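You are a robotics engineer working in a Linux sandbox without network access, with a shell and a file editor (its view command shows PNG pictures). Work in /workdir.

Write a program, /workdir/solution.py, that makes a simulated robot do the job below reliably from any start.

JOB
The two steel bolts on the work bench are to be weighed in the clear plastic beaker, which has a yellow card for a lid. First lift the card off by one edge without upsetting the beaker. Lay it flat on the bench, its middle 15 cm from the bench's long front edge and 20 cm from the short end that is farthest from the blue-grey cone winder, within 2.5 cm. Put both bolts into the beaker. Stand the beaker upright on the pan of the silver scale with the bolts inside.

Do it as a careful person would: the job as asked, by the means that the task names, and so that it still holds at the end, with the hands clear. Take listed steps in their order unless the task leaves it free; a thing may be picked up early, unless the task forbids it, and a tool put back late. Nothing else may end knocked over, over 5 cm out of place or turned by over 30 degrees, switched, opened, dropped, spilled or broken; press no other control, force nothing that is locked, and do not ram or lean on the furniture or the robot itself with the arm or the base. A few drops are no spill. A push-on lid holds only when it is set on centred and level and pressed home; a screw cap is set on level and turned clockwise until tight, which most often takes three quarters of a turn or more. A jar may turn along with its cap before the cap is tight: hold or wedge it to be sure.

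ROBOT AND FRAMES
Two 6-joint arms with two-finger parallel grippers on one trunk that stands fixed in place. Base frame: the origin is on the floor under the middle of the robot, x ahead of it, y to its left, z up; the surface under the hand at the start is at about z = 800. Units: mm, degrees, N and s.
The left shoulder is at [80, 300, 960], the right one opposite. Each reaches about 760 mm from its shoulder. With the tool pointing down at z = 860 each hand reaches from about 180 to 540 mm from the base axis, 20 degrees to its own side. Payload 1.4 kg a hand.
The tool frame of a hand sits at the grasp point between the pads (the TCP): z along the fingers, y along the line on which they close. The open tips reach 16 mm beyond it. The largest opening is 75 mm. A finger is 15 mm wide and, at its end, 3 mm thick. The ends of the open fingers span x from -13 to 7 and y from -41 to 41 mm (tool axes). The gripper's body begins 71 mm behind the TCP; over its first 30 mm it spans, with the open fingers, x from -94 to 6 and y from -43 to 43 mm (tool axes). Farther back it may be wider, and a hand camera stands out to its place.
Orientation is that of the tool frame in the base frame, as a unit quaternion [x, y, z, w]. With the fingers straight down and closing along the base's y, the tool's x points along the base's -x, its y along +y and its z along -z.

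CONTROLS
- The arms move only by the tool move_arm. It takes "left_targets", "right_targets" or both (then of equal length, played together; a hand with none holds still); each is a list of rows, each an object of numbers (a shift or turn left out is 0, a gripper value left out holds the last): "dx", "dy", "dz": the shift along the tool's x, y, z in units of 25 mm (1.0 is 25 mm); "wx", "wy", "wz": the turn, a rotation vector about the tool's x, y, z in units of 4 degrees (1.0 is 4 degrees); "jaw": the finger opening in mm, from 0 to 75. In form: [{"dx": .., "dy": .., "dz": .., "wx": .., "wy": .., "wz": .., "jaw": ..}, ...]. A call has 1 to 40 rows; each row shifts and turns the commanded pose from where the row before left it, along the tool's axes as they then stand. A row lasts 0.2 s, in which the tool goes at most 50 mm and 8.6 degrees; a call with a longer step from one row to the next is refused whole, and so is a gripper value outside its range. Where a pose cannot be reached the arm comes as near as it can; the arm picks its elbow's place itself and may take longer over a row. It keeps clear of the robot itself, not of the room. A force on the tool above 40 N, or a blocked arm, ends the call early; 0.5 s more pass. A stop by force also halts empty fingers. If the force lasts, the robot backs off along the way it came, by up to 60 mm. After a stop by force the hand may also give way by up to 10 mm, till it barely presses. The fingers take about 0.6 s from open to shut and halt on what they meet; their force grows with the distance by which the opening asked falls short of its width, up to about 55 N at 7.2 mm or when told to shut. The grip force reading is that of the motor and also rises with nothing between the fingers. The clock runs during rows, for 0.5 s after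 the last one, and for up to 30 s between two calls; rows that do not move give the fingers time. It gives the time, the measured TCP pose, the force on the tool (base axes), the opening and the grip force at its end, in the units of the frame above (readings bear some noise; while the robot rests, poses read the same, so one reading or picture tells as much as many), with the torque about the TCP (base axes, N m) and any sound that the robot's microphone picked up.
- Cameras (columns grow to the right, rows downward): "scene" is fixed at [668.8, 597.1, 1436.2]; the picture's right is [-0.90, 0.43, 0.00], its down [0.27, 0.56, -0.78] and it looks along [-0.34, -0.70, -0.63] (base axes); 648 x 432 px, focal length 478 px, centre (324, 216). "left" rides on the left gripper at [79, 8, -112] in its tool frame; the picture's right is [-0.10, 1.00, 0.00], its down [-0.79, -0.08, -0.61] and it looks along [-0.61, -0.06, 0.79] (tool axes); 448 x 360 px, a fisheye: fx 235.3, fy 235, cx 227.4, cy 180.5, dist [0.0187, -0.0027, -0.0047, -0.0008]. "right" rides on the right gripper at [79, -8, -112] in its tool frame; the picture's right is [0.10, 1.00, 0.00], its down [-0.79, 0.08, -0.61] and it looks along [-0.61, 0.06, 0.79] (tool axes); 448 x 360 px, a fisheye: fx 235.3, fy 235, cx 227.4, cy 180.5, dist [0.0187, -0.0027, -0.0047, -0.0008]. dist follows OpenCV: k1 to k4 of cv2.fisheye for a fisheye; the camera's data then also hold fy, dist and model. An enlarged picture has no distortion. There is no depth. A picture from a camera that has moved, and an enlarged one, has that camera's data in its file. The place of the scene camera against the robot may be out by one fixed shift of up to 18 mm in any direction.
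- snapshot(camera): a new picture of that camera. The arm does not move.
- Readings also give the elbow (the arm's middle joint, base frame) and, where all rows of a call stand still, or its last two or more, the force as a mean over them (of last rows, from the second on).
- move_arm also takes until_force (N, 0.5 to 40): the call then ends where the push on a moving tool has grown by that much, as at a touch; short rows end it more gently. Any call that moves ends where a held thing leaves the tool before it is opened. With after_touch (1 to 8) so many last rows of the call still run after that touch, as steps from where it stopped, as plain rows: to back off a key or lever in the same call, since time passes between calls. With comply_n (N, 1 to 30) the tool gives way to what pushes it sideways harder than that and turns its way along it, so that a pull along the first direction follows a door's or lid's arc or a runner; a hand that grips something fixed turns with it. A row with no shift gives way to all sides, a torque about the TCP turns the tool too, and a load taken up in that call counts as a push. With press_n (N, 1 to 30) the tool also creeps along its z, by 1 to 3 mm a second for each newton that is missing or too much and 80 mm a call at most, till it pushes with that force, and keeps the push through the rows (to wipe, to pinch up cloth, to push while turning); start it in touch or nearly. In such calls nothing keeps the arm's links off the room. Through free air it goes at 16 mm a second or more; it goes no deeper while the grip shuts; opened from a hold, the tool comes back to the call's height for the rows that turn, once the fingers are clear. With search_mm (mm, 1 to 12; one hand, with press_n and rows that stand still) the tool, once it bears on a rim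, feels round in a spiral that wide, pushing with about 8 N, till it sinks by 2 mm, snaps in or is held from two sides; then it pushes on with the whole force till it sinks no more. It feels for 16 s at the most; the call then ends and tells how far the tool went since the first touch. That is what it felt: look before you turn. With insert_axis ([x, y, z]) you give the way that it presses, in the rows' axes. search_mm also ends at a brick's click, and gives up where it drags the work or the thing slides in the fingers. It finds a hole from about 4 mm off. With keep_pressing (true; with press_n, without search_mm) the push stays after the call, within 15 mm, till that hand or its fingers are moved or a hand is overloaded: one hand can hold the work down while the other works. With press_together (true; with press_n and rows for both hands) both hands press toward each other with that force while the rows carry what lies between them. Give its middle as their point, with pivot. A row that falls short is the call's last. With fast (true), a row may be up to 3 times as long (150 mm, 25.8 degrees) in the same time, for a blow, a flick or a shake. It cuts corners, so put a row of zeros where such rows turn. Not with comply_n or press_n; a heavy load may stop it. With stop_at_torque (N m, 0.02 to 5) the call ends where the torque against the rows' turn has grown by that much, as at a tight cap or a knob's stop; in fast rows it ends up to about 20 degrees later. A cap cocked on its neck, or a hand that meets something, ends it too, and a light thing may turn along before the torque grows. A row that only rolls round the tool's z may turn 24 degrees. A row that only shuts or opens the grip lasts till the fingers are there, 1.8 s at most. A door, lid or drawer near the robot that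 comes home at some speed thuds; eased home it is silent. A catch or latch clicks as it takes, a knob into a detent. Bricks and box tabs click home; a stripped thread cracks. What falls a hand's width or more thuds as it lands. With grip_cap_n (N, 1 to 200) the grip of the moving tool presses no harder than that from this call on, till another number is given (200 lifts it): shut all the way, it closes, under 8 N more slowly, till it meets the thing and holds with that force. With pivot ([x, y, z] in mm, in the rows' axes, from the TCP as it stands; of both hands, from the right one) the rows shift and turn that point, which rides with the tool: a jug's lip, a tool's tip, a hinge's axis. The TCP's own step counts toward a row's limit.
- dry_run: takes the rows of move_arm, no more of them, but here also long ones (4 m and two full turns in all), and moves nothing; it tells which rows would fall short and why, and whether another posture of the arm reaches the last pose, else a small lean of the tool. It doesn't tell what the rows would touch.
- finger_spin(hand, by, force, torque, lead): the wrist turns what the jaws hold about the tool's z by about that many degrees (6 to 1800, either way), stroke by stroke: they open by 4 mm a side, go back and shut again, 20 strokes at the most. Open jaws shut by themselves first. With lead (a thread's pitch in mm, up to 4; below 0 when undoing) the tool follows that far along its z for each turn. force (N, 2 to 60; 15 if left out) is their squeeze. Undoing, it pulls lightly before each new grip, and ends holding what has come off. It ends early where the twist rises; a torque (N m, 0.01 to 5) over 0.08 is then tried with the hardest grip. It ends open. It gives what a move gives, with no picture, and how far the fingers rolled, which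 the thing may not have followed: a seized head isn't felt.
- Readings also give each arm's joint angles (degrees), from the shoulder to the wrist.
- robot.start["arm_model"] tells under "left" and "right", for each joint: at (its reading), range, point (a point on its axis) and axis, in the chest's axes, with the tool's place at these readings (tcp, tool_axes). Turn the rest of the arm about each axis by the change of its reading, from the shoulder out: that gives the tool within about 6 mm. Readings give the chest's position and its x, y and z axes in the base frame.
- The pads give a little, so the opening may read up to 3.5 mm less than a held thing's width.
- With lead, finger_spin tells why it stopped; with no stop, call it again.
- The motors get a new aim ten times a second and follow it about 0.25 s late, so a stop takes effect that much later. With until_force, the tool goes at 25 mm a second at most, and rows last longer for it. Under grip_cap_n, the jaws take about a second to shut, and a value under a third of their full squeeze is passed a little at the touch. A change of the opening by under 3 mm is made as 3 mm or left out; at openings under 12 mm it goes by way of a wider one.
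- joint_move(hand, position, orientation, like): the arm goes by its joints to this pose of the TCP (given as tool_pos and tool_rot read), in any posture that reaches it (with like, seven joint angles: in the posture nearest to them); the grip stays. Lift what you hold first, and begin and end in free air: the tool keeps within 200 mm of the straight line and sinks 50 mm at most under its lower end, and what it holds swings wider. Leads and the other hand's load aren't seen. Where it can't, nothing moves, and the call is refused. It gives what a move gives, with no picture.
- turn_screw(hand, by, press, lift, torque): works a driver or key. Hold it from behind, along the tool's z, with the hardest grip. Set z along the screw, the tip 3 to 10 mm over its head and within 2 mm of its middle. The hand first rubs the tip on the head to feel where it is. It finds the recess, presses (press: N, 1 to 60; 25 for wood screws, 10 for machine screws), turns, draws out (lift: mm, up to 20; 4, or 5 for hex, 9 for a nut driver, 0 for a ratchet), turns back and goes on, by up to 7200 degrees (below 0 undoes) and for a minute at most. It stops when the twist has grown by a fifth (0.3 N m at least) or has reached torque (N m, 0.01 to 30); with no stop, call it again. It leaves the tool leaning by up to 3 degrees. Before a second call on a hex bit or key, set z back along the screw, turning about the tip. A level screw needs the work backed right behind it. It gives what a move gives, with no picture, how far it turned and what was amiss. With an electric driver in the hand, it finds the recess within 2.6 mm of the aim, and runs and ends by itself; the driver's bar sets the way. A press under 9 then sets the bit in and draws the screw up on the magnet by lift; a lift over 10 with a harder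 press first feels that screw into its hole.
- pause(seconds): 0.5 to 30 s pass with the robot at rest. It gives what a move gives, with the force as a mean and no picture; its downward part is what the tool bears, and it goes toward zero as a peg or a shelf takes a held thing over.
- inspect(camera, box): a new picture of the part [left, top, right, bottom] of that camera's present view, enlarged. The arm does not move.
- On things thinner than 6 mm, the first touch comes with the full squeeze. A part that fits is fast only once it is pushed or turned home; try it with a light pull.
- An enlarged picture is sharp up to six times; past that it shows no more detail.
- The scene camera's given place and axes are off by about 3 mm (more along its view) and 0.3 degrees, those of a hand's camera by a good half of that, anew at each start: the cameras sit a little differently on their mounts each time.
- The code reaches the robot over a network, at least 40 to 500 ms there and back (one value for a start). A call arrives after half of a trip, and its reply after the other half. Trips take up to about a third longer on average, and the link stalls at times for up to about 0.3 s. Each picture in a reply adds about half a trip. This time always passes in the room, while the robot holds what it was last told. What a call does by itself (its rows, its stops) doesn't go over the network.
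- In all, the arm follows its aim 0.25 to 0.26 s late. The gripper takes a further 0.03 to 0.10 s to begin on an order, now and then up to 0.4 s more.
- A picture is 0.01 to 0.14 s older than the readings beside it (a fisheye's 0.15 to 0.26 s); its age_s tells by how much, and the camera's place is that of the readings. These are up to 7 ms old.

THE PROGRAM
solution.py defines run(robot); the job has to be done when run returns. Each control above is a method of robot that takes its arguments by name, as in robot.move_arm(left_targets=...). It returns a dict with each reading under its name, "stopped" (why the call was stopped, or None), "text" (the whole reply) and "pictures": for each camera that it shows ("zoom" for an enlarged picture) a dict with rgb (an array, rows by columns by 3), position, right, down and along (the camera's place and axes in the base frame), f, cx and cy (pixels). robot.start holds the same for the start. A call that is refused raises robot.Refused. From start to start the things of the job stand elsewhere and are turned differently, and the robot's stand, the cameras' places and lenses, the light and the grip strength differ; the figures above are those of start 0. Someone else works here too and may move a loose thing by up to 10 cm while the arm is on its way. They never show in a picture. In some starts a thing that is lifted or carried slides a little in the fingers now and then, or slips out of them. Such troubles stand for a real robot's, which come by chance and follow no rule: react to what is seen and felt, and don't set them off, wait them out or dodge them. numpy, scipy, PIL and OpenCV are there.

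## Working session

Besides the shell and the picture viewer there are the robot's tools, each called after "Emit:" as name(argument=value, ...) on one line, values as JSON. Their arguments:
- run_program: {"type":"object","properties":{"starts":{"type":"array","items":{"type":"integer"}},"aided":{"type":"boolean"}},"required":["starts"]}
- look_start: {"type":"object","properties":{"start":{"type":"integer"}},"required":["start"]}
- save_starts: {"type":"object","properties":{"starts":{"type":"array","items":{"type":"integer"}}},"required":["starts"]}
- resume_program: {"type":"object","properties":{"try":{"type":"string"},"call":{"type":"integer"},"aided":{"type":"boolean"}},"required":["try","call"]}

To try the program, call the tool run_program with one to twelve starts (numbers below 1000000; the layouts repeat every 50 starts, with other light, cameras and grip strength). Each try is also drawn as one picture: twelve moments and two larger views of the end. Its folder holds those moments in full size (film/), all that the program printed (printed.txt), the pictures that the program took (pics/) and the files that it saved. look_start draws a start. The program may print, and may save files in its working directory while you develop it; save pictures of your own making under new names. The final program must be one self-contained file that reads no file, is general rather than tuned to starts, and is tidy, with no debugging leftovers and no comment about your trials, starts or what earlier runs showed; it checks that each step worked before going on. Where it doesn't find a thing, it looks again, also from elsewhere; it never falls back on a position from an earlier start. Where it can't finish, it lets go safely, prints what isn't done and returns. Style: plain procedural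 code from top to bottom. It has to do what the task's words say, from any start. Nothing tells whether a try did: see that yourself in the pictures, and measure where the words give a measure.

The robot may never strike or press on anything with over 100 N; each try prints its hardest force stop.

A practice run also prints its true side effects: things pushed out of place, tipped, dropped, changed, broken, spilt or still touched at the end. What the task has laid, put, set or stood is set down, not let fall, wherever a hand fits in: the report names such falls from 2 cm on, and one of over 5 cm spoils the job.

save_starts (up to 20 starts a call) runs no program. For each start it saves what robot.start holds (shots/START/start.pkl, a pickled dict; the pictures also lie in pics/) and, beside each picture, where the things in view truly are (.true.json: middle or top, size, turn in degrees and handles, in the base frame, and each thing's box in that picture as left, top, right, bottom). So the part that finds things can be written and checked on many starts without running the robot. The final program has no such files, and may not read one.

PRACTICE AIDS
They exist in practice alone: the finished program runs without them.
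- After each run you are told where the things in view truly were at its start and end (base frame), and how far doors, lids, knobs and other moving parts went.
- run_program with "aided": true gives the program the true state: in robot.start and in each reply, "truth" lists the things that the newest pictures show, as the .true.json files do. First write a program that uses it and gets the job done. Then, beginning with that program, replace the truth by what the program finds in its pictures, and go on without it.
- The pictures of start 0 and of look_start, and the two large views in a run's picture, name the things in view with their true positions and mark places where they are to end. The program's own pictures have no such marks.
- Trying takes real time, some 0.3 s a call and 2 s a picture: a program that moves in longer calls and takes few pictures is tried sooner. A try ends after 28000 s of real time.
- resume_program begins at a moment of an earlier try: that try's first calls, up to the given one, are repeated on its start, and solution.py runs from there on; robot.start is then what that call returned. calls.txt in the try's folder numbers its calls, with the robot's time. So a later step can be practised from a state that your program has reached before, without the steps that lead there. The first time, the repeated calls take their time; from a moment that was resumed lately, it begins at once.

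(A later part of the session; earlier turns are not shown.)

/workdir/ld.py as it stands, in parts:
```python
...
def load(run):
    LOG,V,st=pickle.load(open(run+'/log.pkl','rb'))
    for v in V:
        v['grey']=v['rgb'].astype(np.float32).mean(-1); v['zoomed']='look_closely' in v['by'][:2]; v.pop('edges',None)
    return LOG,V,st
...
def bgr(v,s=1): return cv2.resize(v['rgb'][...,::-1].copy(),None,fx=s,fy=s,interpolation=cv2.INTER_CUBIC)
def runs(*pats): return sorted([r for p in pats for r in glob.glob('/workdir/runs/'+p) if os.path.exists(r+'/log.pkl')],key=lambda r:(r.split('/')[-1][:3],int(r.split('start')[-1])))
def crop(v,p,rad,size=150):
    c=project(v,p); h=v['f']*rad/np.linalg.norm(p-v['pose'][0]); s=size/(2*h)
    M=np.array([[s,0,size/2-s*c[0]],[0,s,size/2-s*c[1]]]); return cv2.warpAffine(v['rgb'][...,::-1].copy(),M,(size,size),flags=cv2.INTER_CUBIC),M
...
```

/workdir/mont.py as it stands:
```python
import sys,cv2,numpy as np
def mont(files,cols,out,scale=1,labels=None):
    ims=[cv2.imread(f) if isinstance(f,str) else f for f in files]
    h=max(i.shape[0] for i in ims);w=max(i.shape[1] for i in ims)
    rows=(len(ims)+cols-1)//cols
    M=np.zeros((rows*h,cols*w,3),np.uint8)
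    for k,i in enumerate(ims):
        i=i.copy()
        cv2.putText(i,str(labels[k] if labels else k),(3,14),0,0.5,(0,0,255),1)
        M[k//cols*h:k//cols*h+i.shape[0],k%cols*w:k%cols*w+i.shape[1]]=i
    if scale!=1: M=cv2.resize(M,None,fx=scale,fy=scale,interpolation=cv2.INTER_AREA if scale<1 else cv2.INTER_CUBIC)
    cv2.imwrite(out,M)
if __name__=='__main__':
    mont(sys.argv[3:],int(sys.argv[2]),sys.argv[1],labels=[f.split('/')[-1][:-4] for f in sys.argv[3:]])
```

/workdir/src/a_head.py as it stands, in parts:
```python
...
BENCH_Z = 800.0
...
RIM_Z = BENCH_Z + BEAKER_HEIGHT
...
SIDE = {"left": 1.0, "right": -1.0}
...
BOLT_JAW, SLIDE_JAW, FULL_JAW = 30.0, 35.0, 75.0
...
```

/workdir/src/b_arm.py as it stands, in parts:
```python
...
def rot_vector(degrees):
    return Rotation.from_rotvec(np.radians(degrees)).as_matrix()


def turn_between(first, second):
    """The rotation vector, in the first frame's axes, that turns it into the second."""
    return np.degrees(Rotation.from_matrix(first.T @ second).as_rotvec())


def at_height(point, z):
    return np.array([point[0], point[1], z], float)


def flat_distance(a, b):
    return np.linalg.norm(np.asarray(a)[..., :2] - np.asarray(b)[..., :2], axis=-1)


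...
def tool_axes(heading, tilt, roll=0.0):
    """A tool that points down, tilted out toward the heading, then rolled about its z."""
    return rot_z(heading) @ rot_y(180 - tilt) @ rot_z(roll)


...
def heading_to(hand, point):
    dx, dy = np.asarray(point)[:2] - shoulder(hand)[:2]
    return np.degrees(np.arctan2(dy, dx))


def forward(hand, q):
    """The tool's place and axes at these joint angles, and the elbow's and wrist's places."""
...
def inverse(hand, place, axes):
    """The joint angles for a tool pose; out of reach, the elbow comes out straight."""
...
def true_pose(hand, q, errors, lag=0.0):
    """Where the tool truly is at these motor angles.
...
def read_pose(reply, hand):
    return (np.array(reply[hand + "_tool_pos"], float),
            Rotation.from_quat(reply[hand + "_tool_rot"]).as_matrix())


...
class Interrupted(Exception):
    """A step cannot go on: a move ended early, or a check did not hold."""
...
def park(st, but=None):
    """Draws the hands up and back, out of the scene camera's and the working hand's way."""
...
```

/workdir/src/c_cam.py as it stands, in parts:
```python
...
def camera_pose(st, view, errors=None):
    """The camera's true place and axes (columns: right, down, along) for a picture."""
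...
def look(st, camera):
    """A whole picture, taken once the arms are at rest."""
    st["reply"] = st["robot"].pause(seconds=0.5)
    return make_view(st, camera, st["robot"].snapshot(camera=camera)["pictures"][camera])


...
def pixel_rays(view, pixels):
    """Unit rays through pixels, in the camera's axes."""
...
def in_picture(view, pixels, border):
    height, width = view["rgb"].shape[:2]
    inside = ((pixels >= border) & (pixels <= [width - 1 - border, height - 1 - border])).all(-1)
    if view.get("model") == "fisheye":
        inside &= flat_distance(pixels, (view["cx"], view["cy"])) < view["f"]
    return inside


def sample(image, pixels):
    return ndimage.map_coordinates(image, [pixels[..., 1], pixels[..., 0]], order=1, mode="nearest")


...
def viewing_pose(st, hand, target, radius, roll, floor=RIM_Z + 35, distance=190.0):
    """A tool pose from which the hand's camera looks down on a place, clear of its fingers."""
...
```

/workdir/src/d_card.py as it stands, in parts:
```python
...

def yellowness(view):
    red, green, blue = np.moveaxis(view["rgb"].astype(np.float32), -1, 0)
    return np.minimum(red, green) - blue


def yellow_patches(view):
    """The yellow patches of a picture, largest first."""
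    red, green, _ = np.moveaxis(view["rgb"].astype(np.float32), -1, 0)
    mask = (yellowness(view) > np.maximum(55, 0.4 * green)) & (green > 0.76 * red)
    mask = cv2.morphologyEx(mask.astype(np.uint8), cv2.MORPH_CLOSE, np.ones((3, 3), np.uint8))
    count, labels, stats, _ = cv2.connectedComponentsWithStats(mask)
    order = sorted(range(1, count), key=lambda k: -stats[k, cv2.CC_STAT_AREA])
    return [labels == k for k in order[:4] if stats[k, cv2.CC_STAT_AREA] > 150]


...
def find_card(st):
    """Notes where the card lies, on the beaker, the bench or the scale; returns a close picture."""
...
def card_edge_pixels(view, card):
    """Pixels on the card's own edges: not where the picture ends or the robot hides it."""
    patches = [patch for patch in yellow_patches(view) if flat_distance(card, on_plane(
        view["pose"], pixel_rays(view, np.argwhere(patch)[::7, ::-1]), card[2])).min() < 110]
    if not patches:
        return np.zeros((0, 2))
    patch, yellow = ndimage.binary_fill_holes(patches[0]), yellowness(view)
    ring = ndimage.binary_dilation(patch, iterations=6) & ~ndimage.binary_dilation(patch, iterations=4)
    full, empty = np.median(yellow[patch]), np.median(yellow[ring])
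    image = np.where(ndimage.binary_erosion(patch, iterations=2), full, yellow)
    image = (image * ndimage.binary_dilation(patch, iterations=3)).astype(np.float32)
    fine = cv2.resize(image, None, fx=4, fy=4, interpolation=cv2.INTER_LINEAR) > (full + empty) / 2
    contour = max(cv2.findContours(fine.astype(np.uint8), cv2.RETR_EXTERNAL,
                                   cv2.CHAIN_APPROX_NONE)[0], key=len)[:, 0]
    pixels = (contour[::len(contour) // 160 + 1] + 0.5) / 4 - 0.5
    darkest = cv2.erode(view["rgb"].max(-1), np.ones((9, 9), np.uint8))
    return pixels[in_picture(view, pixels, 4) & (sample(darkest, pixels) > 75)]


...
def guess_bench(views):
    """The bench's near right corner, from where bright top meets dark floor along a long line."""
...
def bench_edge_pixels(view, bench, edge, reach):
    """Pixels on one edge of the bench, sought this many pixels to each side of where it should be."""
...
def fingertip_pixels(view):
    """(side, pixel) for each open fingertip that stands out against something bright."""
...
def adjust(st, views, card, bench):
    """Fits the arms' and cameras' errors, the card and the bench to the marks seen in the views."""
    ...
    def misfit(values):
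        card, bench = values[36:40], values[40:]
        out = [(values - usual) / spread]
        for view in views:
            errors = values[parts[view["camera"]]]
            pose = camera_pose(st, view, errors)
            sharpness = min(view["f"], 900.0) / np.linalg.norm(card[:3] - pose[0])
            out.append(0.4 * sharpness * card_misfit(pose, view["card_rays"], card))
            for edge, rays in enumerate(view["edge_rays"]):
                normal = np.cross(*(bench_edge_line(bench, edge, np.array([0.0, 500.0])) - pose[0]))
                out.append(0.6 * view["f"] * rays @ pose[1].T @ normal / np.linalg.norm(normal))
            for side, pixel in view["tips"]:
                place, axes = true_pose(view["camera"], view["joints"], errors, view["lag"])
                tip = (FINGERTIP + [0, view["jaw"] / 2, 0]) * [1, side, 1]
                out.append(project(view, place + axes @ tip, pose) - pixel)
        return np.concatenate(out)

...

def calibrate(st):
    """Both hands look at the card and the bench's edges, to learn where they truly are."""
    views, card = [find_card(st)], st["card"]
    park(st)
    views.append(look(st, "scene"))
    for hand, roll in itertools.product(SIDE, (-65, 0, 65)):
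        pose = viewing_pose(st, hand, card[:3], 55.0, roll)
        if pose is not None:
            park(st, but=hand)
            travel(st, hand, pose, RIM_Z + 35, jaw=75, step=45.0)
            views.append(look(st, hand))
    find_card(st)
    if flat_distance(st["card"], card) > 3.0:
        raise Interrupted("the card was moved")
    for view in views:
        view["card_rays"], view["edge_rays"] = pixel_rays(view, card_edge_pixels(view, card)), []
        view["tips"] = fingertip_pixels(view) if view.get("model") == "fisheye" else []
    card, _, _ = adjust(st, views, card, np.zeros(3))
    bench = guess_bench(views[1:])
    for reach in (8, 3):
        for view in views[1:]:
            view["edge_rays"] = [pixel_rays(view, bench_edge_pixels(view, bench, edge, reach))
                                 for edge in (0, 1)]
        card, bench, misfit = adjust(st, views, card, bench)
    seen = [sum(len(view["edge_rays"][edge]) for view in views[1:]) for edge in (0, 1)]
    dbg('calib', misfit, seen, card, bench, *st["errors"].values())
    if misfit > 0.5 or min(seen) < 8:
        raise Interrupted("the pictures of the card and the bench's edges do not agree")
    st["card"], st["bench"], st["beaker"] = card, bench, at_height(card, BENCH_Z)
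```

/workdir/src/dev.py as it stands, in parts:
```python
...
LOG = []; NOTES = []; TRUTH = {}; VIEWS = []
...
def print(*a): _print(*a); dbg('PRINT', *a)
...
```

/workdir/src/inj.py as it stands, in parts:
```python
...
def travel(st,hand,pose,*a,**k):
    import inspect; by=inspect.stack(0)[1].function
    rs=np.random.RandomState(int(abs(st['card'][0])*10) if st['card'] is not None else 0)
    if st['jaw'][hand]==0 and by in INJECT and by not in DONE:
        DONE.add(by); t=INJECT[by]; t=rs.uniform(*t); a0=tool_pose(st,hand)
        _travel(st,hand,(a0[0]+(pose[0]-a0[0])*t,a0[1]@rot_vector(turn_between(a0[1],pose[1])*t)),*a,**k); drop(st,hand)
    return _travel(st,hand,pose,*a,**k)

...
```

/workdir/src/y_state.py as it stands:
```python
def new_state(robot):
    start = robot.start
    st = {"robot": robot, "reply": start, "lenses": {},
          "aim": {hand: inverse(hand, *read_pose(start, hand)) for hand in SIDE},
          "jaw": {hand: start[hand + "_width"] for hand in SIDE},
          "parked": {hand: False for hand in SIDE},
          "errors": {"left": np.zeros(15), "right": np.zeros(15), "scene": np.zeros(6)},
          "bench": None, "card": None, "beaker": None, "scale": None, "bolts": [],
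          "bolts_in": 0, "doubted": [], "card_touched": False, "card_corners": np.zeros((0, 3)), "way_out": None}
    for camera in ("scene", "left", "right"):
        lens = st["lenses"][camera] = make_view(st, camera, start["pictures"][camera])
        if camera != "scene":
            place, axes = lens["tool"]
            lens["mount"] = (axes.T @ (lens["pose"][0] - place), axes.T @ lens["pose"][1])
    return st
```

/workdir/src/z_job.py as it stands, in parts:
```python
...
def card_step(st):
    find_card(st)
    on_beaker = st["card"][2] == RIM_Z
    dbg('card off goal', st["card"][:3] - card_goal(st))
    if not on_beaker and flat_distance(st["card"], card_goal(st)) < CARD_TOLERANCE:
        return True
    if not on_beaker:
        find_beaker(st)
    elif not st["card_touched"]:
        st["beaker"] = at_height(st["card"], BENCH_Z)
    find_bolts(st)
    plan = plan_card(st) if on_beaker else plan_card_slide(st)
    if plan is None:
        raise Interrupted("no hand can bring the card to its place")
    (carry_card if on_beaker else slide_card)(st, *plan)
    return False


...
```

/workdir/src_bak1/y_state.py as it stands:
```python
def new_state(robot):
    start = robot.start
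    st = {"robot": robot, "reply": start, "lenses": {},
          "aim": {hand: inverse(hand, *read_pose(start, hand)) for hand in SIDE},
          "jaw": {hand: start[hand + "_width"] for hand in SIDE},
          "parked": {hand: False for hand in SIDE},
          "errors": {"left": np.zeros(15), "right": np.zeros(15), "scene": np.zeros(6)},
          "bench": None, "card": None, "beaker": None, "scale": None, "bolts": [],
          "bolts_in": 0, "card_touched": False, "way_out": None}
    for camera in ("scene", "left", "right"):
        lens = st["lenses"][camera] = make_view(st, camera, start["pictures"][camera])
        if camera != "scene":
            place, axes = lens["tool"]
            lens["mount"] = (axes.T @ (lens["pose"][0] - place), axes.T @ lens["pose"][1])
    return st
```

```bash
cd /workdir && cat > k4.py <<'E'
from ld import *
import re
allD=[]
for r in runs('0*'):
    try: LOG=pickle.load(open(r+'/log.pkl','rb'))[0]
    except Exception: continue
    if not isinstance(LOG,list) or not LOG or len(LOG[0])!=3: continue
    for i,(n,k,rep) in enumerate(LOG):
        t=[l for l in rep.get('text','').split('\n') if 'reach' in l or 'short' in l]
        if t or rep.get('stopped'): print(r[-11:],i+1,(rep.get('stopped') or '')[:110],[x[:170] for x in t])
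E
python3 k4.py | cut -c1-330 | head -50
```

```text
/010_start3 48  ["left hand out of reach, approached as far as the arm can: row 4 (row 4: the arm would meet the robot's body; short by 5.0 mm and 0.0 degrees)"]
/010_start3 80  ['left hand out of reach, approached as far as the arm can: row 4 (row 4: the arm would meet the other arm; short by 6.0 mm and 0.0 degrees)']
/010_start3 88  ['left hand out of reach, approached as far as the arm can: row 11 (row 11: the arm would meet the other arm; short by 7.0 mm and 0.0 degrees)']
/010_start3 89  ['left hand out of reach, approached as far as the arm can: row 1 (row 1: the arm would meet the other arm; short by 3.0 mm and 1.0 degrees)']
/010_start3 98  ['left hand out of reach, approached as far as the arm can: row 1 (row 1: the arm would meet the other arm; short by 6.0 mm and 1.0 degrees)']
/010_start3 107  ['left hand out of reach, approached as far as the arm can: row 1 (row 1: the arm would meet the other arm; short by 7.0 mm and 1.0 degrees)']
/010_start3 114  ['left hand out of reach, approached as far as the arm can: row 1 (row 1: the arm is stretched; short by 11.0 mm and 0.0 degrees)']
/010_start3 122  ['left hand out of reach, approached as far as the arm can: row 1 (row 1: the arm is stretched; short by 32.0 mm and 0.0 degrees)']
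/010_start3 130  ['left hand out of reach, approached as far as the arm can: row 1 (row 1: the arm is stretched; short by 43.0 mm and 1.0 degrees)']
/010_start3 448 stopped in row 3 (left hand): the force on the tool passed its limit at 40 N (the readings are from after the  []
/011_start3 3  ['every row is in reach']
/011_start3 4  ['every row is in reach']
/011_start3 5  ['every row is in reach']
/011_start3 6  ['every row is in reach']
/011_start3 7  ['every row is in reach']
/011_start3 8  ['every row is in reach']
/011_start3 9  ['every row is in reach']
/011_start3 10  ['every row is in reach']
/011_start3 11  ['every row is in reach']
/011_start3 12  ['every row is in reach']
/011_start3 13  ['every row is in reach']
/011_start3 14  ['every row is in reach']
/011_start3 15  ['every row is in reach']
/011_start3 16  ['every row is in reach']
/011_start3 17  ['every row is in reach']
/011_start3 18  ['every row is in reach']
/011_start3 19  ['every row is in reach']
/011_start3 20  ['every row is in reach']
/011_start3 21  ['every row is in reach']
/011_start3 22  ['every row is in reach']
/011_start3 23  ['every row is in reach']
/011_start3 24  ['every row is in reach']
/011_start3 25  ['every row is in reach']
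/011_start3 26  ['every row is in reach']
/011_start3 27  ['every row is in reach']
/011_start3 28  ['every row is in reach']
/011_start3 29  ['every row is in reach']
/011_start3 30  ['every row is in reach']
/011_start3 31  ['every row is in reach']
/011_start3 32  ['every row is in reach']
/011_start3 33  ['every row is in reach']
/011_start3 34  ['every row is in reach']
/011_start3 35  ['every row is in reach']
/011_start3 36  ['every row is in reach']
/011_start3 37  ['every row is in reach']
/011_start3 38  ['every row is in reach']
/011_start3 39  ['every row is in reach']
/011_start3 40  ['every row is in reach']
/011_start3 41  ['every row is in reach']
/011_start3 42  ['every row is in reach']Traceback (most recent call last):
  File "/workdir/k4.py", line 10, in <module>
    if t or rep.get('stopped'): print(r[-11:],i+1,(rep.get('stopped') or '')[:110],[x[:170] for x in t])
                                ~~~~~^^^^^^^^^^^^^^^^^^^^^^^^^^^^^^^^^^^^^^^^^^^^^^^^^^^^^^^^^^^^^^^^^^^
BrokenPipeError: [Errno 32] Broken pipe
```

```bash
cd /workdir && cat > k4.py <<'E'
from ld import *
def track(r):
    LOG=pickle.load(open(r+'/log.pkl','rb'))[0]
    cmd={h:read_pose(LOG[0][2],h) for h in SIDE}; out=[]
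    for i,(n,k,rep) in enumerate(LOG):
        if n!='move_arm': continue
        for h in SIDE:
            if h+'_targets' not in k: continue
            p,R=cmd[h]
            for row in k[h+'_targets']:
                p=p+R@np.array([row.get(x,0) for x in('dx','dy','dz')])*25; R=R@rot_vector(4*np.array([row.get(x,0) for x in('wx','wy','wz')]))
            cmd[h]=p,R; m=read_pose(rep,h)
            t=[l for l in rep.get('text','').split('\n') if 'out of reach' in l]
            out.append((i+1,h,p-m[0],inverse(h,p,R)-inverse(h,*m),(rep.get('stopped') or '')[:130]+''.join(t)[60:170],len(k[h+'_targets'])))
    return out
if __name__=='__main__':
    D=[]
    for r in runs('01[3-9]*','02*'):
        O=track(r); ev=[j for j,o in enumerate(O) if o[4]]
        for j in ev[:2]:
            print(r[-11:])
            for o in O[j-1:j+3]: print('   ',*o)
        D+=[o[3] for o in O[:ev[0] if ev else None] if o[5]>8]
    print(len(D)); print(np.percentile(np.abs(D),[50,95,99,99.9,100],axis=0).round(2).tolist())
    O=track('runs/010_start3')
    for j,o in enumerate(O):
        if 46<o[0]<52 or 112<o[0]<124 or 446<o[0]<452: print(*o)
E
python3 k4.py | cut -c1-250
```

```text
014_start15
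    193 left [-127.6   34.6  100.2] [-10.1 -29.3  17.1  10.9  -7.8  -7.1]  1
    194 left [-126.1   71.3   92.6] [  2.4 -35.6  14.6  20.8  -1.4  -0.6] stopped in row 13 (left hand): the held thing left the tool; the commanded pose is now the measured one 14
    195 left [-115.    68.1   87. ] [ -5.7 -30.9  20.4  11.5  -6.9  -5.9]  23
    196 left [-116.5   69.    82.5] [ -5.7 -32.3  23.8   9.5  -6.7  -5.8]  5
019_start27
    208 left [-125.1   35.2  100.5] [-10.1 -31.8   8.1  21.8  -7.   -7.2]  1
    211 left [-76.1 130.1  86.3] [ 13.8 -30.9   8.8  22.4   0.4   0.7] stopped in row 6 (left hand): the held thing left the tool; the commanded pose is now the measured one 16
    213 left [-68.3 128.2  78. ] [ 11.1 -29.8   9.7  21.2  -1.6  -1.1]  6
    214 left [-67.9 128.2  78.7] [ 11.2 -30.1  10.   21.2  -1.5  -1.1]  2
020_start33
    104 right [ -6.   -8.  -14.7] [ 0.   0.8  0.7  1.5  0.6 -0.2]  1
    105 right [ -6.6  -8.2 -15.7] [ 0.2  0.8  0.8  1.3  0.9 -0.1] ow 1 (row 1: the arm can't take that pose from this posture; short by 0.0 mm and 3.0 degrees) 3
    107 right [0.  0.1 7.8] [ 0.4  0.2 -3.9  6.3  1.   0.2]  7
    108 right [ 3.   3.6 12.4] [ 0.4  0.2 -4.6  6.   0.9  0.1]  1
779
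[[0.48, 1.17, 1.33, 1.19, 0.41, 0.63], [25.77, 33.68, 28.87, 27.01, 7.04, 25.32], [27.1, 35.91, 36.69, 29.79, 11.36, 26.62], [27.65, 46.08, 41.14, 41.43, 17.33, 27.47], [28.04, 54.78, 42.28, 60.07, 18.32, 27.66]]
48 left [-124.3   41.4   59. ] [ -15.2   11.3  -39.7  213.7   -1.2 -183.5] w 4 (row 4: the arm would meet the robot's body; short by 5.0 mm and 0.0 degrees) 5
49 left [-123.7   41.8   59.1] [ -15.1   11.5  -39.7  212.8   -1.3 -182.7]  1
50 left [-123.2   42.1   59. ] [ -15.    11.3  -39.4  212.7   -1.  -182.9]  1
51 left [-123.    41.9   59.2] [ -15.    11.1  -39.2  213.6   -1.2 -183.7]  1
113 left [-135.1   32.7  -17.8] [-12.8 -24.1  47.5 -15.7  -6.1 -12.6]  1
114 left [-136.7   28.7  -38.2] [-13.2 -27.1  58.5 -24.   -6.2 -12.6] w 1 (row 1: the arm is stretched; short by 11.0 mm and 0.0 degrees) 15
115 left [-135.7   26.7  -29.8] [-13.2 -27.6  57.7 -23.7  -6.5 -12.4]  1
116 left [-135.4   25.5  -25.8] [-13.2 -27.8  57.5 -23.7  -6.6 -12.4]  1
117 left [-135.    24.2  -24.5] [-13.2 -26.7  55.  -22.6  -6.6 -12.3]  1
118 left [-134.8   24.1  -24. ] [-13.2 -26.8  55.  -22.6  -6.6 -12.4]  1
119 left [-134.8   24.   -23.6] [-13.2 -26.8  55.  -22.6  -6.6 -12.4]  1
120 left [-134.8   24.   -23.3] [-13.2 -26.8  54.9 -22.6  -6.7 -12.4]  1
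121 left [-134.8   23.8  -23. ] [-13.2 -26.4  54.1 -22.1  -6.7 -12.4]  1
122 left [-166.    40.6  -39.1] [-16.6 -28.8  61.  -22.5  -8.5 -16.3] w 1 (row 1: the arm is stretched; short by 32.0 mm and 0.0 degrees) 18
123 left [-164.7   38.   -27.8] [-16.6 -30.9  63.  -23.6  -8.9 -16.2]  1
448 left [-156.5   80.9  106.2] [-10.9 -44.3  15.8  33.6  -6.7  -9.9] stopped in row 3 (left hand): the force on the tool passed its limit at 40 N (the readings are from after the stop); the commanded 6
449 left [-156.4   81.   106.2] [-10.8 -44.3  15.8  33.5  -6.5  -9.9]  8
450 left [-148.3   71.9  115.7] [-12.4 -28.1  -4.   36.6  -7.  -11.7]  9
```

```bash
cd /workdir && python3 - <<'E'
s=open('k4.py').read()
s=s.replace("cmd={h:read_pose(LOG[0][2],h) for h in SIDE}; out=[]","V=pickle.load(open(r+'/log.pkl','rb'))[1]; cmd={v['camera']:forward(v['camera'],v['joints'])[:2] for v in V[1:3]}; out=[]")
s=s[:s.index("    O=track('runs/010_start3')")].replace("            for o in O[j-1:j+3]: print('   ',*o)\n","")
s+='''
    O=track('runs/020_start33')
    for o in O:
        if 100<o[0]<160 and o[5]>5: print(*o)
'''
open('k4.py','w').write(s)
E
python3 k4.py | cut -c1-250
```

```text
014_start15
019_start27
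020_start33
779
[[0.19, 0.57, 0.47, 0.38, 0.22, 0.26], [0.54, 1.21, 1.44, 1.33, 0.57, 0.66], [0.78, 1.84, 2.12, 3.27, 0.77, 1.0], [0.91, 3.18, 3.16, 3.79, 1.61, 2.01], [0.92, 3.52, 3.85, 4.03, 3.57, 2.12]]
107 right [-0.6  0.4  7.8] [ 0.4  0.1 -3.8  6.3  1.   0.2]  7
115 right [ 0.1  4.3 26.8] [ 2.8  0.2 -6.   6.5  2.7  3. ]  11
124 right [0.4 4.4 4.1] [ 1.   2.3 -5.   5.7  1.4  0.5]  13
143 right [-3.2 -0.6  7.4] [ 0.6 -0.5 -2.9  6.1  1.1  0.2]  8
146 right [ 0.7  5.8 12.8] [ 1.1  1.4 -5.6  6.5  1.2  0.6]  13
154 right [-4.2  3.7 22.1] [ 2.5  0.2 -4.9  6.2  2.8  2.7]  9
```

```bash
cd /workdir && cat > k5.py <<'E'
from k4 import *
for r in runs('01[3-9]*','02*'):
    O=track(r); LOG=pickle.load(open(r+'/log.pkl','rb'))[0]
    for h in SIDE:
        L=[o for o in O if o[1]==h and o[5]>8 and 'grip_cap_n' not in LOG[o[0]-1][1]]
        big=[o for o in L if np.abs(o[3]).max()>2.0]
        if big: print(r[-11:],h,len(big),len(L),'first',*big[0],'| last',L[-1][0],L[-1][3])
E
python3 k5.py | cut -c1-250
```

```text
/013_start0 right 2 9 first 19 right [ 2.8  0.6 -1.2] [-0.   1.4 -2.1  1.   0.3 -0.4]  15 | last 111 [ 0.  -0.5  0.2  0.5 -0.3  0. ]
014_start13 left 2 9 first 9 left [-1.9 -0.5 -6. ] [-0.1 -0.4  2.1 -1.3  0.2 -0.2]  11 | last 194 [-0.2 -0.5  0.2 -0.3 -0.  -0. ]
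014_start15 left 15 21 first 194 left [ 5.5 32.9  5.5] [ 3.9 -2.   1.6 -0.1  0.1  0.4] stopped in row 13 (left hand): the held thing left the tool; the commanded pose is now the measured one 14 | last 639 [ 5.5 -1.6  0.6  0.8  0.5  2. ]
018_start16 right 1 27 first 77 right [-2.  -0.7 -1.3] [ 0.3  0.7  0.6 -2.1  0.5  0. ]  23 | last 467 [-0.3 -0.4 -0.4  0.1  0.2 -0.2]
019_start25 right 2 26 first 79 right [-17.9 -11.6  -8.9] [-0.3  0.5  1.5  2.3  0.4 -0.2]  12 | last 438 [ 0.   0.5  1.4  1.6 -0.2 -0.2]
019_start26 left 3 34 first 255 left [-0.3 -3.1 -1.3] [-0.1  1.5 -2.6  1.3  0.4 -0.1]  23 | last 436 [-0.4 -0.4 -0.1  0.7 -0.2 -0.4]
019_start27 left 14 23 first 211 left [53.  89.6 -1.2] [13.2  2.6 -3.   0.3  0.1  0.2] stopped in row 6 (left hand): the held thing left the tool; the commanded pose is now the measured one 16 | last 643 [11.8  1.8 -2.   0.3  0.2 -1.3]
019_start28 left 1 45 first 667 left [-3.7  1.  -4.7] [-0.3 -1.1  3.  -1.6 -0.4 -0.1]  9 | last 1113 [ 0.  -1.6  1.9 -1.1 -0.1  0.3]
019_start28 right 13 36 first 209 right [-17.  -17.4 -22.1] [-0.9  2.3  0.8  2.   3.6 -0.2]  30 | last 1303 [ 0.2  3.  -0.   1.6  0.1 -0.1]
020_start26 right 1 12 first 25 right [ 2.2 -0.2 -2.3] [-0.3  1.5 -2.1  1.3 -0.4  0.1]  10 | last 140 [ 0.1 -0.6  1.2 -0.4 -0.2  0.4]
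020_start27 right 1 10 first 45 right [ 0.5  4.3 -1.1] [ 0.4  0.1  0.9 -3.  -0.7  2. ]  15 | last 112 [-0.1 -0.8  0.8  0.1 -0.2  0.1]
020_start31 left 2 13 first 9 left [-1.  -3.  -6.9] [-0.3 -0.3  2.2 -1.9  0.1 -0.4]  11 | last 200 [-0.3 -1.   0.3  0.8 -0.3 -0.2]
020_start32 right 1 9 first 190 right [-18.1  -4.9  -7.8] [0.4 0.4 1.3 2.1 0.2 0.3]  24 | last 190 [0.4 0.4 1.3 2.1 0.2 0.3]
020_start33 right 13 22 first 115 right [ 0.1  4.3 26.8] [ 2.8  0.2 -6.   6.5  2.7  3. ]  11 | last 298 [ 2.6  0.4 -5.7  6.9  2.6  2.7]
020_start34 left 2 11 first 9 left [ 3.5 -0.7 -3. ] [ 0.2  1.6 -2.1  0.9  0.3  0. ]  10 | last 170 [ 0.4 -0.9 -0.3 -0.6  0.3  0.2]
```

```bash
cd /workdir && cat > k5.py <<'E'
from k4 import *
D=[]
for r in runs('01[3-8]*','02*'):
    if r[-2:] in('15','33'): continue
    O=track(r); LOG=pickle.load(open(r+'/log.pkl','rb'))[0]
    for o in O:
        rep=LOG[o[0]-1][2]; m=read_pose(rep,o[1])
        if o[5]>8 and m[0][2]>870:
            q=inverse(o[1],*m); c=forward(o[1],q+o[3]); D.append((np.linalg.norm(o[2]),np.linalg.norm(turn_between(c[1],m[1])),r[-11:],o[0]))
A=np.array([d[:2] for d in D]); print(len(A),np.percentile(A,[50,90,99,100],axis=0).round(2).tolist())
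print(sorted(D)[-5:]); print(sorted(D,key=lambda d:d[1])[-5:])
E
python3 k5.py | sed 's/np.float64//g' | cut -c1-450
```

```text
532 [[3.86, 0.61], [6.87, 1.07], [10.73, 1.66], [12.3, 2.25]]
[((10.786838862438337), (1.7179545187856613), '020_start34', 170), ((11.295221630864486), (2.2466254580674017), '014_start13', 179), ((11.325416112882925), (1.1466389086444044), '020_start24', 141), ((11.480220975517307), (1.6757024132909255), '013_start12', 178), ((12.302010392490637), (1.1286007449158477), '014_start21', 15)]
[((10.786838862438337), (1.7179545187856613), '020_start34', 170), ((10.185064192556396), (1.7346795306153362), '020_start24', 210), ((7.616629035450745), (1.744648580850516), '020_start29', 174), ((10.752039868029435), (1.777878874463037), '014_start20', 164), ((11.295221630864486), (2.2466254580674017), '014_start13', 179)]
```

```bash
cd /workdir && python3 - <<'E'
exec(open('/workdir/ld.py').read())
ims=[];lab=[]
for r in ['020_start27','020_start28','020_start33']:
    LOG,V,st=load('runs/'+r)
    for v in V:
        if 'beaker_slide' in v['by']: ims.append(bgr(v)); lab.append(r[-2:]+' %d'%v['call'])
mont(ims,5,'v/k3.png',0.6,lab)
LOG,V,st=load('runs/020_start27')
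for i in range(168,178):
    n,k,r=LOG[i]; print(i+1,n,r.get('left_tool_pos'),r.get('left_width'),r.get('left_grip_force'))
E
grep "^\[1[6-9]" runs/020_start32/notes.txt | cut -c1-150; grep "card off\|press\|slid " runs/020_start32/notes.txt;  grep -h "card off" runs/020_start*/notes.txt | grep -v 85.3 | awk '{printf "%s ", $0} END{print ""}' | sed 's/card off goal//g'
```

```text
169 move_arm [404.6, 56.3, 884.7] 74.8 0.1
170 move_arm [421.3, 44.5, 878.4] 74.8 0.0
171 move_arm [422.1, 44.4, 878.4] 68.0 11.6
172 move_arm [420.0, 46.1, 914.5] 68.3 7.8
173 move_arm [420.6, 44.1, 917.8] 68.3 8.5
174 pause [420.7, 44.2, 917.9] 68.3 8.6
175 inspect None None None
176 pause [420.7, 44.3, 917.9] 68.3 8.4
177 move_arm [423.5, 43.1, 893.3] 68.3 8.6
178 move_arm [424.0, 43.5, 893.2] 68.3 8.4
[161] hold beaker 67.5
[164] hold beaker 67.5
[166] beaker slide -1.0 0.32 0.13
[167] hold beaker 67.5
[174] find scale scene 0.81 [441.8 249.5 818. ] -0.94
[176] find beaker scene 0.59 [455.8 250.1 818. ]
[176] beaker off pan [-3.9  0.9  0. ]
[180] find card scene 0.59 [ 490.1 -146.4  800.    53.2]
[180] card off goal [97.3 12.8  0. ]
[182] find beaker scene 0.57 [456.  249.7 818. ]
[185] card in place scene 0.59 [-0.5  0.   0.   0.4]
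[187] card in place right 1.0 [-2.8  2.5  0.   1.1]
[189] press [6.8, 2.8, 7.1] [ 0.1 -0.5 -1. ]
[190] slid [4.8, 0.6, 3.3] [-18.3  -5.2   0. ]
[191] slid [5.6, 2.3, 3.3] [-11.5  -4.6   0. ]
[192] slid [4.7, 0.8, 3.5] [-5.8 -3.7  0. ]
[193] slid [5.4, 2.2, 6.5] [-5.1 -4.   0. ]
[194] slid [3.8, 2.3, 6.2] [-3.8 -2.1  0. ]
[38] card off goal [163.5 254.3  85.3]
[75] card off goal [-1.6 -4.4  0. ]
[180] card off goal [97.3 12.8  0. ]
[189] press [6.8, 2.8, 7.1] [ 0.1 -0.5 -1. ]
[190] slid [4.8, 0.6, 3.3] [-18.3  -5.2   0. ]
[191] slid [5.6, 2.3, 3.3] [-11.5  -4.6   0. ]
[192] slid [4.7, 0.8, 3.5] [-5.8 -3.7  0. ]
[193] slid [5.4, 2.2, 6.5] [-5.1 -4.   0. ]
[194] slid [3.8, 2.3, 6.2] [-3.8 -2.1  0. ]
[200] card off goal [10.4  3.4  0. ]
[70]  [-4.5 -2.4  0. ] [224]  [-4.8 -2.7  0. ] [70]  [ 1.6 -0.2  0. ] [227]  [1.1 0.  0. ] [70]  [-0.9 -2.9  0. ] [177]  [-0.7 -2.9  0. ] [71]  [4.3 3.  0. ] [280]  [3.9 3.  0. ] [78]  [0.9 5.5 0. ] [225]  [1.2 5.5 0. ] [73]  [-0.3 -0.3  0. ] [181]  [-0.3 -0.1 -0. ] [77]  [ 1.  -0.7  0. ] [187]  [ 0.7 -1.   0. ] [70]  [-2.  -0.6  0. ] [208]  [-1.7 -0.7  0. ] [84]  [-3.6 -2.   0. ] [210]  [-2.9 -1.8  0. ] [75]  [-1.6 -4.4  0. ] [180]  [97.3 12.8  0. ] [200]  [10.4  3.4  0. ] [71]  [ 3.5 -2.8  0. ] [371]  [ 3.7 -2.8  0. ] [71]  [ 2.  -1.5  0. ] [188]  [ 2.  -1.5  0. ] 
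```

View /workdir/v/k3.png

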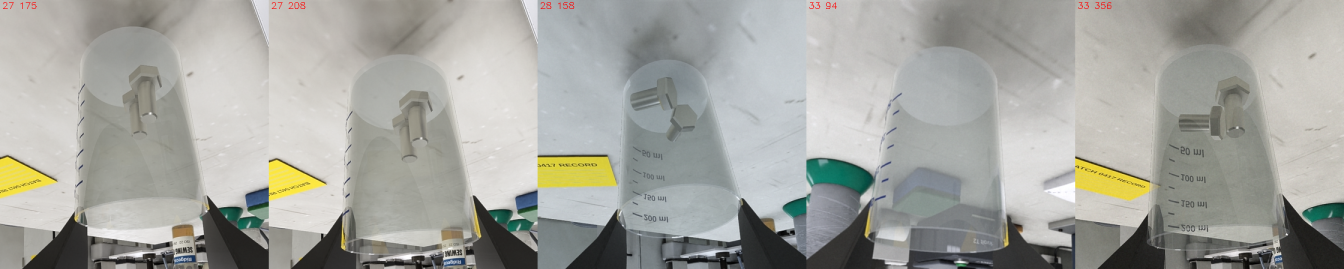

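View /workdir/runs/020_start32/film.png

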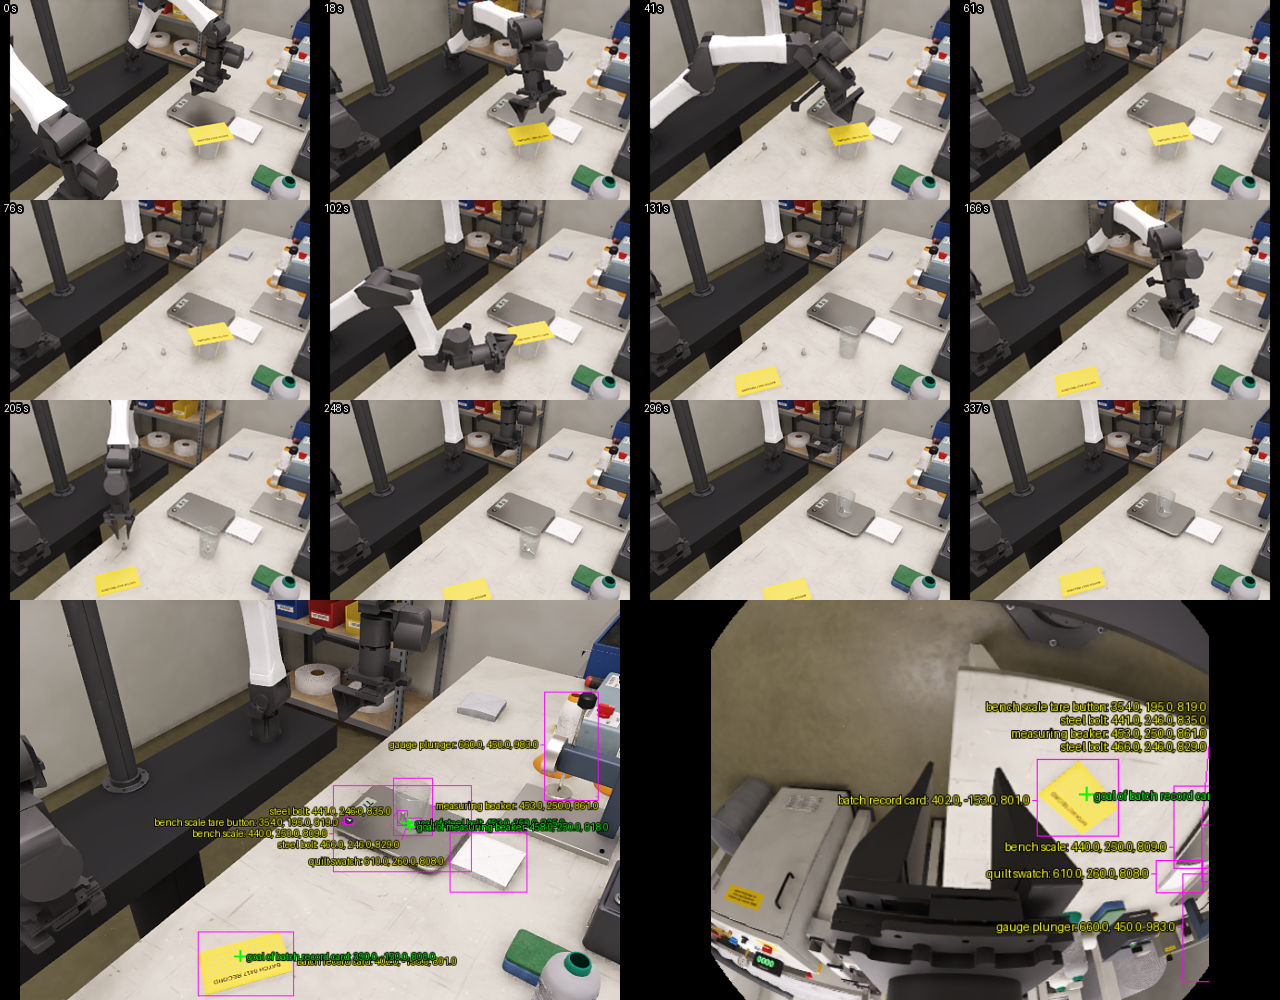

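```bash
cd /workdir && python3 - <<'E'
exec(open('/workdir/ld.py').read())
LOG,V,st=load('runs/020_start32')
ims=[];lab=[]
for v in V:
    if v['camera']=='scene' and v['call']>70 and (not v['zoomed'] or 'find_card' in v['by']):
        ims.append(crop(v,np.array([450,-130,800.]),130,220)[0]); lab.append('%d'%v['call'])
mont(ims,6,'v/k3.png',1,lab)
E
```

```text
(no output)
```

View /workdir/v/k3.png

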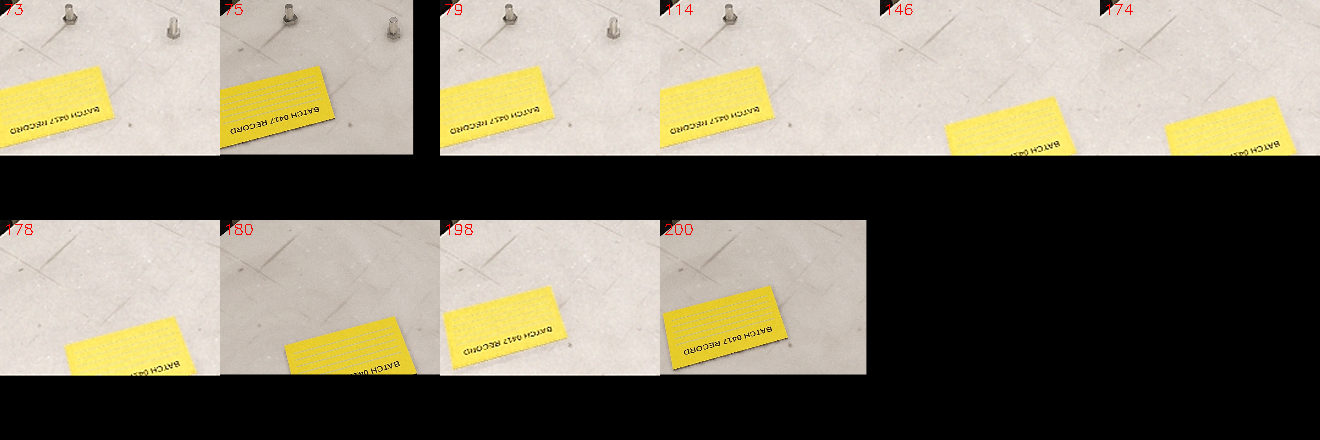

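```bash
cd /workdir && rm -rf src_bak2 && cp -r src src_bak2 && python3 - <<'E'
def sub(p,old,new,n=1):
    s=open(p).read(); assert s.count(old)>=1,(p,old); open(p,'w').write(s.replace(old,new) if n==0 else s.replace(old,new,n))
p='src/d_card.py'
sub(p,'''def yellowness(view):
    red, green, blue = np.moveaxis(view["rgb"].astype(np.float32), -1, 0)
    return np.minimum(red, green) - blue
''','''def balanced_colours(view):
    """Red, green and blue, scaled so that the bright part of the picture is a light grey."""
    rgb = view["rgb"].astype(np.float32)
    white = rgb[rgb[..., 2] >= np.percentile(rgb[..., 2], 85)].mean(0)
    return np.moveaxis(rgb * 220 / (white + 1), -1, 0)


def yellowness(view):
    red, green, blue = balanced_colours(view)
    return np.minimum(red, green) - blue
''')
sub(p,'''    red, green, _ = np.moveaxis(view["rgb"].astype(np.float32), -1, 0)
    mask = (yellowness(view) > np.maximum(55, 0.4 * green)) & (green > 0.76 * red)
''','''    red, green, _ = balanced_colours(view)
    mask = (yellowness(view) > np.maximum(50, 0.27 * green)) & (green > 0.76 * red)
''')
sub(p,'''    return pixels[in_picture(view, pixels, 4) & (sample(darkest, pixels) > 75)]
''','''    contrast = cv2.morphologyEx(yellow, cv2.MORPH_GRADIENT, np.ones((7, 7), np.uint8))
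    return pixels[in_picture(view, pixels, 4) & (sample(darkest, pixels) > 75)
                  & (sample(contrast, pixels) > 0.4 * (full - empty))]
''')
s=open(p).read(); s=s[:s.index('def calibrate(st):')]+'''def fit_calibration(st, views, card):
    """Finds the marks in the pictures, of which the first is a close one, and fits all to them."""
    for view in views:
        view["card_rays"], view["edge_rays"] = pixel_rays(view, card_edge_pixels(view, card)), []
        view["tips"] = fingertip_pixels(view) if view.get("model") == "fisheye" else []
    card, _, _ = adjust(st, views, card, np.zeros(3))
    bench = guess_bench(views[1:])
    for reach in (8, 3):
        for view in views[1:]:
            view["edge_rays"] = [pixel_rays(view, bench_edge_pixels(view, bench, edge, reach))
                                 for edge in (0, 1)]
        card, bench, misfit = adjust(st, views, card, bench)
    seen = min(sum(len(view["edge_rays"][edge]) for view in views[1:]) for edge in (0, 1))
    worst = max(np.abs(st["errors"][hand]).max() for hand in SIDE)
    dbg('calib', misfit, [seen, worst], card, bench, *st["errors"].values())
    if misfit > 0.5 or seen < 8 or worst > 12:
        st["errors"] = {camera: 0 * errors for camera, errors in st["errors"].items()}
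        raise Interrupted("the pictures of the card and the bench's edges do not agree")
    st["card"], st["bench"], st["beaker"] = card, bench, at_height(card, BENCH_Z)


def calibrate(st):
    """Both hands look at the card and the bench's edges, to learn where they truly are."""
    views, card = [find_card(st)], st["card"]
    park(st)
    views.append(look(st, "scene"))
    for hand, roll in itertools.product(SIDE, next(st["rolls"])):
        pose = viewing_pose(st, hand, card[:3], 55.0, roll)
        if pose is not None:
            park(st, but=hand)
            travel(st, hand, pose, RIM_Z + 35, jaw=FULL_JAW, step=45.0)
            views.append(look(st, hand))
    find_card(st)
    if flat_distance(st["card"], card) > 3.0:
        raise Interrupted("the card was moved")
    fit_calibration(st, views, card)


'''
open(p,'w').write(s)
E
cat > k6.py <<'E'
from ld import *
import multiprocessing as mp
exec(open('src/y_state.py').read())
N=[]
def dbg(*a): N.append(a)
def one(r):
    LOG,V,st=load(r); C=[v for v in V if 'card_rays' in v]; old=st['errors']
    n=[l for l in open(r+'/notes.txt') if 'find card' in l][0]
    card=np.array([float(x) for x in n[n.rindex('[')+1:n.rindex(']')].split()])
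    st['errors']={k:0*e for k,e in old.items()}
    before=[len(v['card_rays']) for v in C]
    for v in C: v['pose']=camera_pose(st,v)
    try: fit_calibration(st,C,card)
    except Interrupted: return r[-11:],'FAIL',N[-1]
    d=[]
    for h in SIDE:
        q=inverse(h,np.array([450,0,830.]),tool_axes(heading_to(h,(450,0)),25)); d.append(true_pose(h,q,st['errors'][h])[0]-true_pose(h,q,old[h])[0]-(st['errors']['scene']-old['scene'])[:3])
    return r[-11:],round(N[-1][1],2),np.array(N[-1][2]),*d,np.array([len(v['card_rays']) for v in C])-before
if __name__=='__main__':
    with mp.Pool(2) as p:
        for o in p.map(one,runs(*sys.argv[1:])): print(*o)
E
python3 k6.py '01[34]*' '020*'
```

```text
multiprocessing.pool.RemoteTraceback: 
"""
Traceback (most recent call last):
  File "/workdir/k6.py", line 13, in one
    try: fit_calibration(st,C,card)
         ~~~~~~~~~~~~~~~^^^^^^^^^^^
  File "<string>", line 196, in fit_calibration
NameError: name 'dbg' is not defined
"""

The above exception was the direct cause of the following exception:

Traceback (most recent call last):
  File "/workdir/k6.py", line 21, in <module>
    for o in p.map(one,runs(*sys.argv[1:])): print(*o)
             ~~~~~^^^^^^^^^^^^^^^^^^^^^^^^^
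NameError: name 'dbg' is not defined
```

```bash
cd /workdir && sed -i 's/^def one(r):/import ld; ld.dbg=dbg\ndef one(r):/' k6.py && python3 k6.py '01[34]*' '020*'
```

```text
/013_start0 0.12 [134.    4.4] [ 0.1  0.1 -0.1] [ 0.   0.1 -0.1] [0 0 0 0 0 0 0 0]
013_start12 0.1 [82.  4.] [0. 0. 0.] [0.  0.  0.1] [0 1 0 0 0 0 0 0]
014_start13 0.12 [106.    4.3] [0.1 0.3 0.1] [-0.1  0.3  0.2] [ 0  0  0 -1 -1  0  0  0]
014_start14 0.08 [83.   2.8] [ 0.4 -0.   0. ] [ 0.4 -0.   0.1] [0 0 1 1 0 0 0 0]
014_start15 0.1 [104.    3.3] [ 0.3  0.2 -0.1] [ 0.3  0.3 -0. ] [0 0 0 0 0 0 0 0]
014_start16 0.09 [91.   3.2] [ 0.2 -0.3  0.3] [ 0.2 -0.2  0.3] [0 0 0 2 2 0 0 0]
014_start17 0.1 [45.   4.6] [-0.1 -0.  -0.3] [-0.1 -0.1 -0.2] [0 0 0 0 1 0 0 0]
014_start18 0.11 [62.   5.3] [ 0.3 -0.2  0.4] [ 0.5 -0.1  0.6] [ 0  1  0 -1  0  0  0 -1]
014_start19 0.08 [109.    4.1] [0.3 0.2 0.2] [0.2 0.3 0.3] [ 0  0  1  0 -1  0  0  0]
014_start20 0.08 [114.   4.] [0.2 0.1 0.1] [0.2 0.2 0.1] [ 0  0  0  0  0  0  1 -1]
014_start21 0.1 [83.  3.] [-0.8 -0.6  0.8] [-0.2 -0.9  0.7] [ 0  0  1 -2  0 -1 -1  1]
014_start22 0.08 [93.   5.5] [-0.   0.5  0.3] [0.  0.5 0.4] [-1  0  0  2  0  0  0  0]
020_start23 0.09 [64.   3.1] [-0.  -0.2  0.2] [-0.  -0.3  0.2] [ 0  0 -1  0  1  0  0  0]
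020_start24 0.1 [98.   6.1] [0.1 0.4 0.1] [0.1 0.4 0. ] [ 0  0  0  0 -1 -1  1  0]
020_start25 0.09 [91.   4.8] [0.2 0.3 0.2] [0.2 0.3 0.1] [0 0 0 0 0 1 0 0]
020_start26 0.1 [91.   4.8] [-31.1  22.   -6.4] [-0.5 -1.1  1.3] [  0   0 -19   0  -6   0  -1   0]
020_start27 0.09 [30.   3.5] [-0.1  0.4 -0.4] [-0.1  0.3 -0.3] [ 0 -1  0  0  0  0  0 -1]
020_start28 0.08 [115.    2.3] [-0.6  0.1 -0. ] [-0.5  0.  -0.1] [ 2 -1  0  0  0  0  1  0]
020_start29 0.07 [41.   4.9] [-0.  -0.   0.1] [-0.1 -0.   0.2] [ 0  0  0  0  0  0 -1  0]
020_start30 0.09 [103.    2.7] [ 0.2 -0.  -0. ] [0.2 0.  0. ] [-1  0  0  0  0  0  0  0]
020_start31 0.08 [84.   3.4] [ 0.4 -0.1 -0. ] [ 0.3 -0.  -0. ] [0 0 0 0 0 1 0 0]
020_start32 0.09 [37.   3.2] [-0.   0.1  0.2] [-0.   0.1  0.2] [-1 -1  0 -1  0  0  0  1]
020_start33 0.08 [91.  4.] [0.1 0.  0. ] [ 0.1  0.1 -0. ] [ 0  0  0  0 -1  1  0  0]
020_start34 0.09 [69.   4.1] [ 0.1 -0.2  0.1] [ 0.1 -0.1  0.1] [0 0 0 0 0 0 0 0]
```

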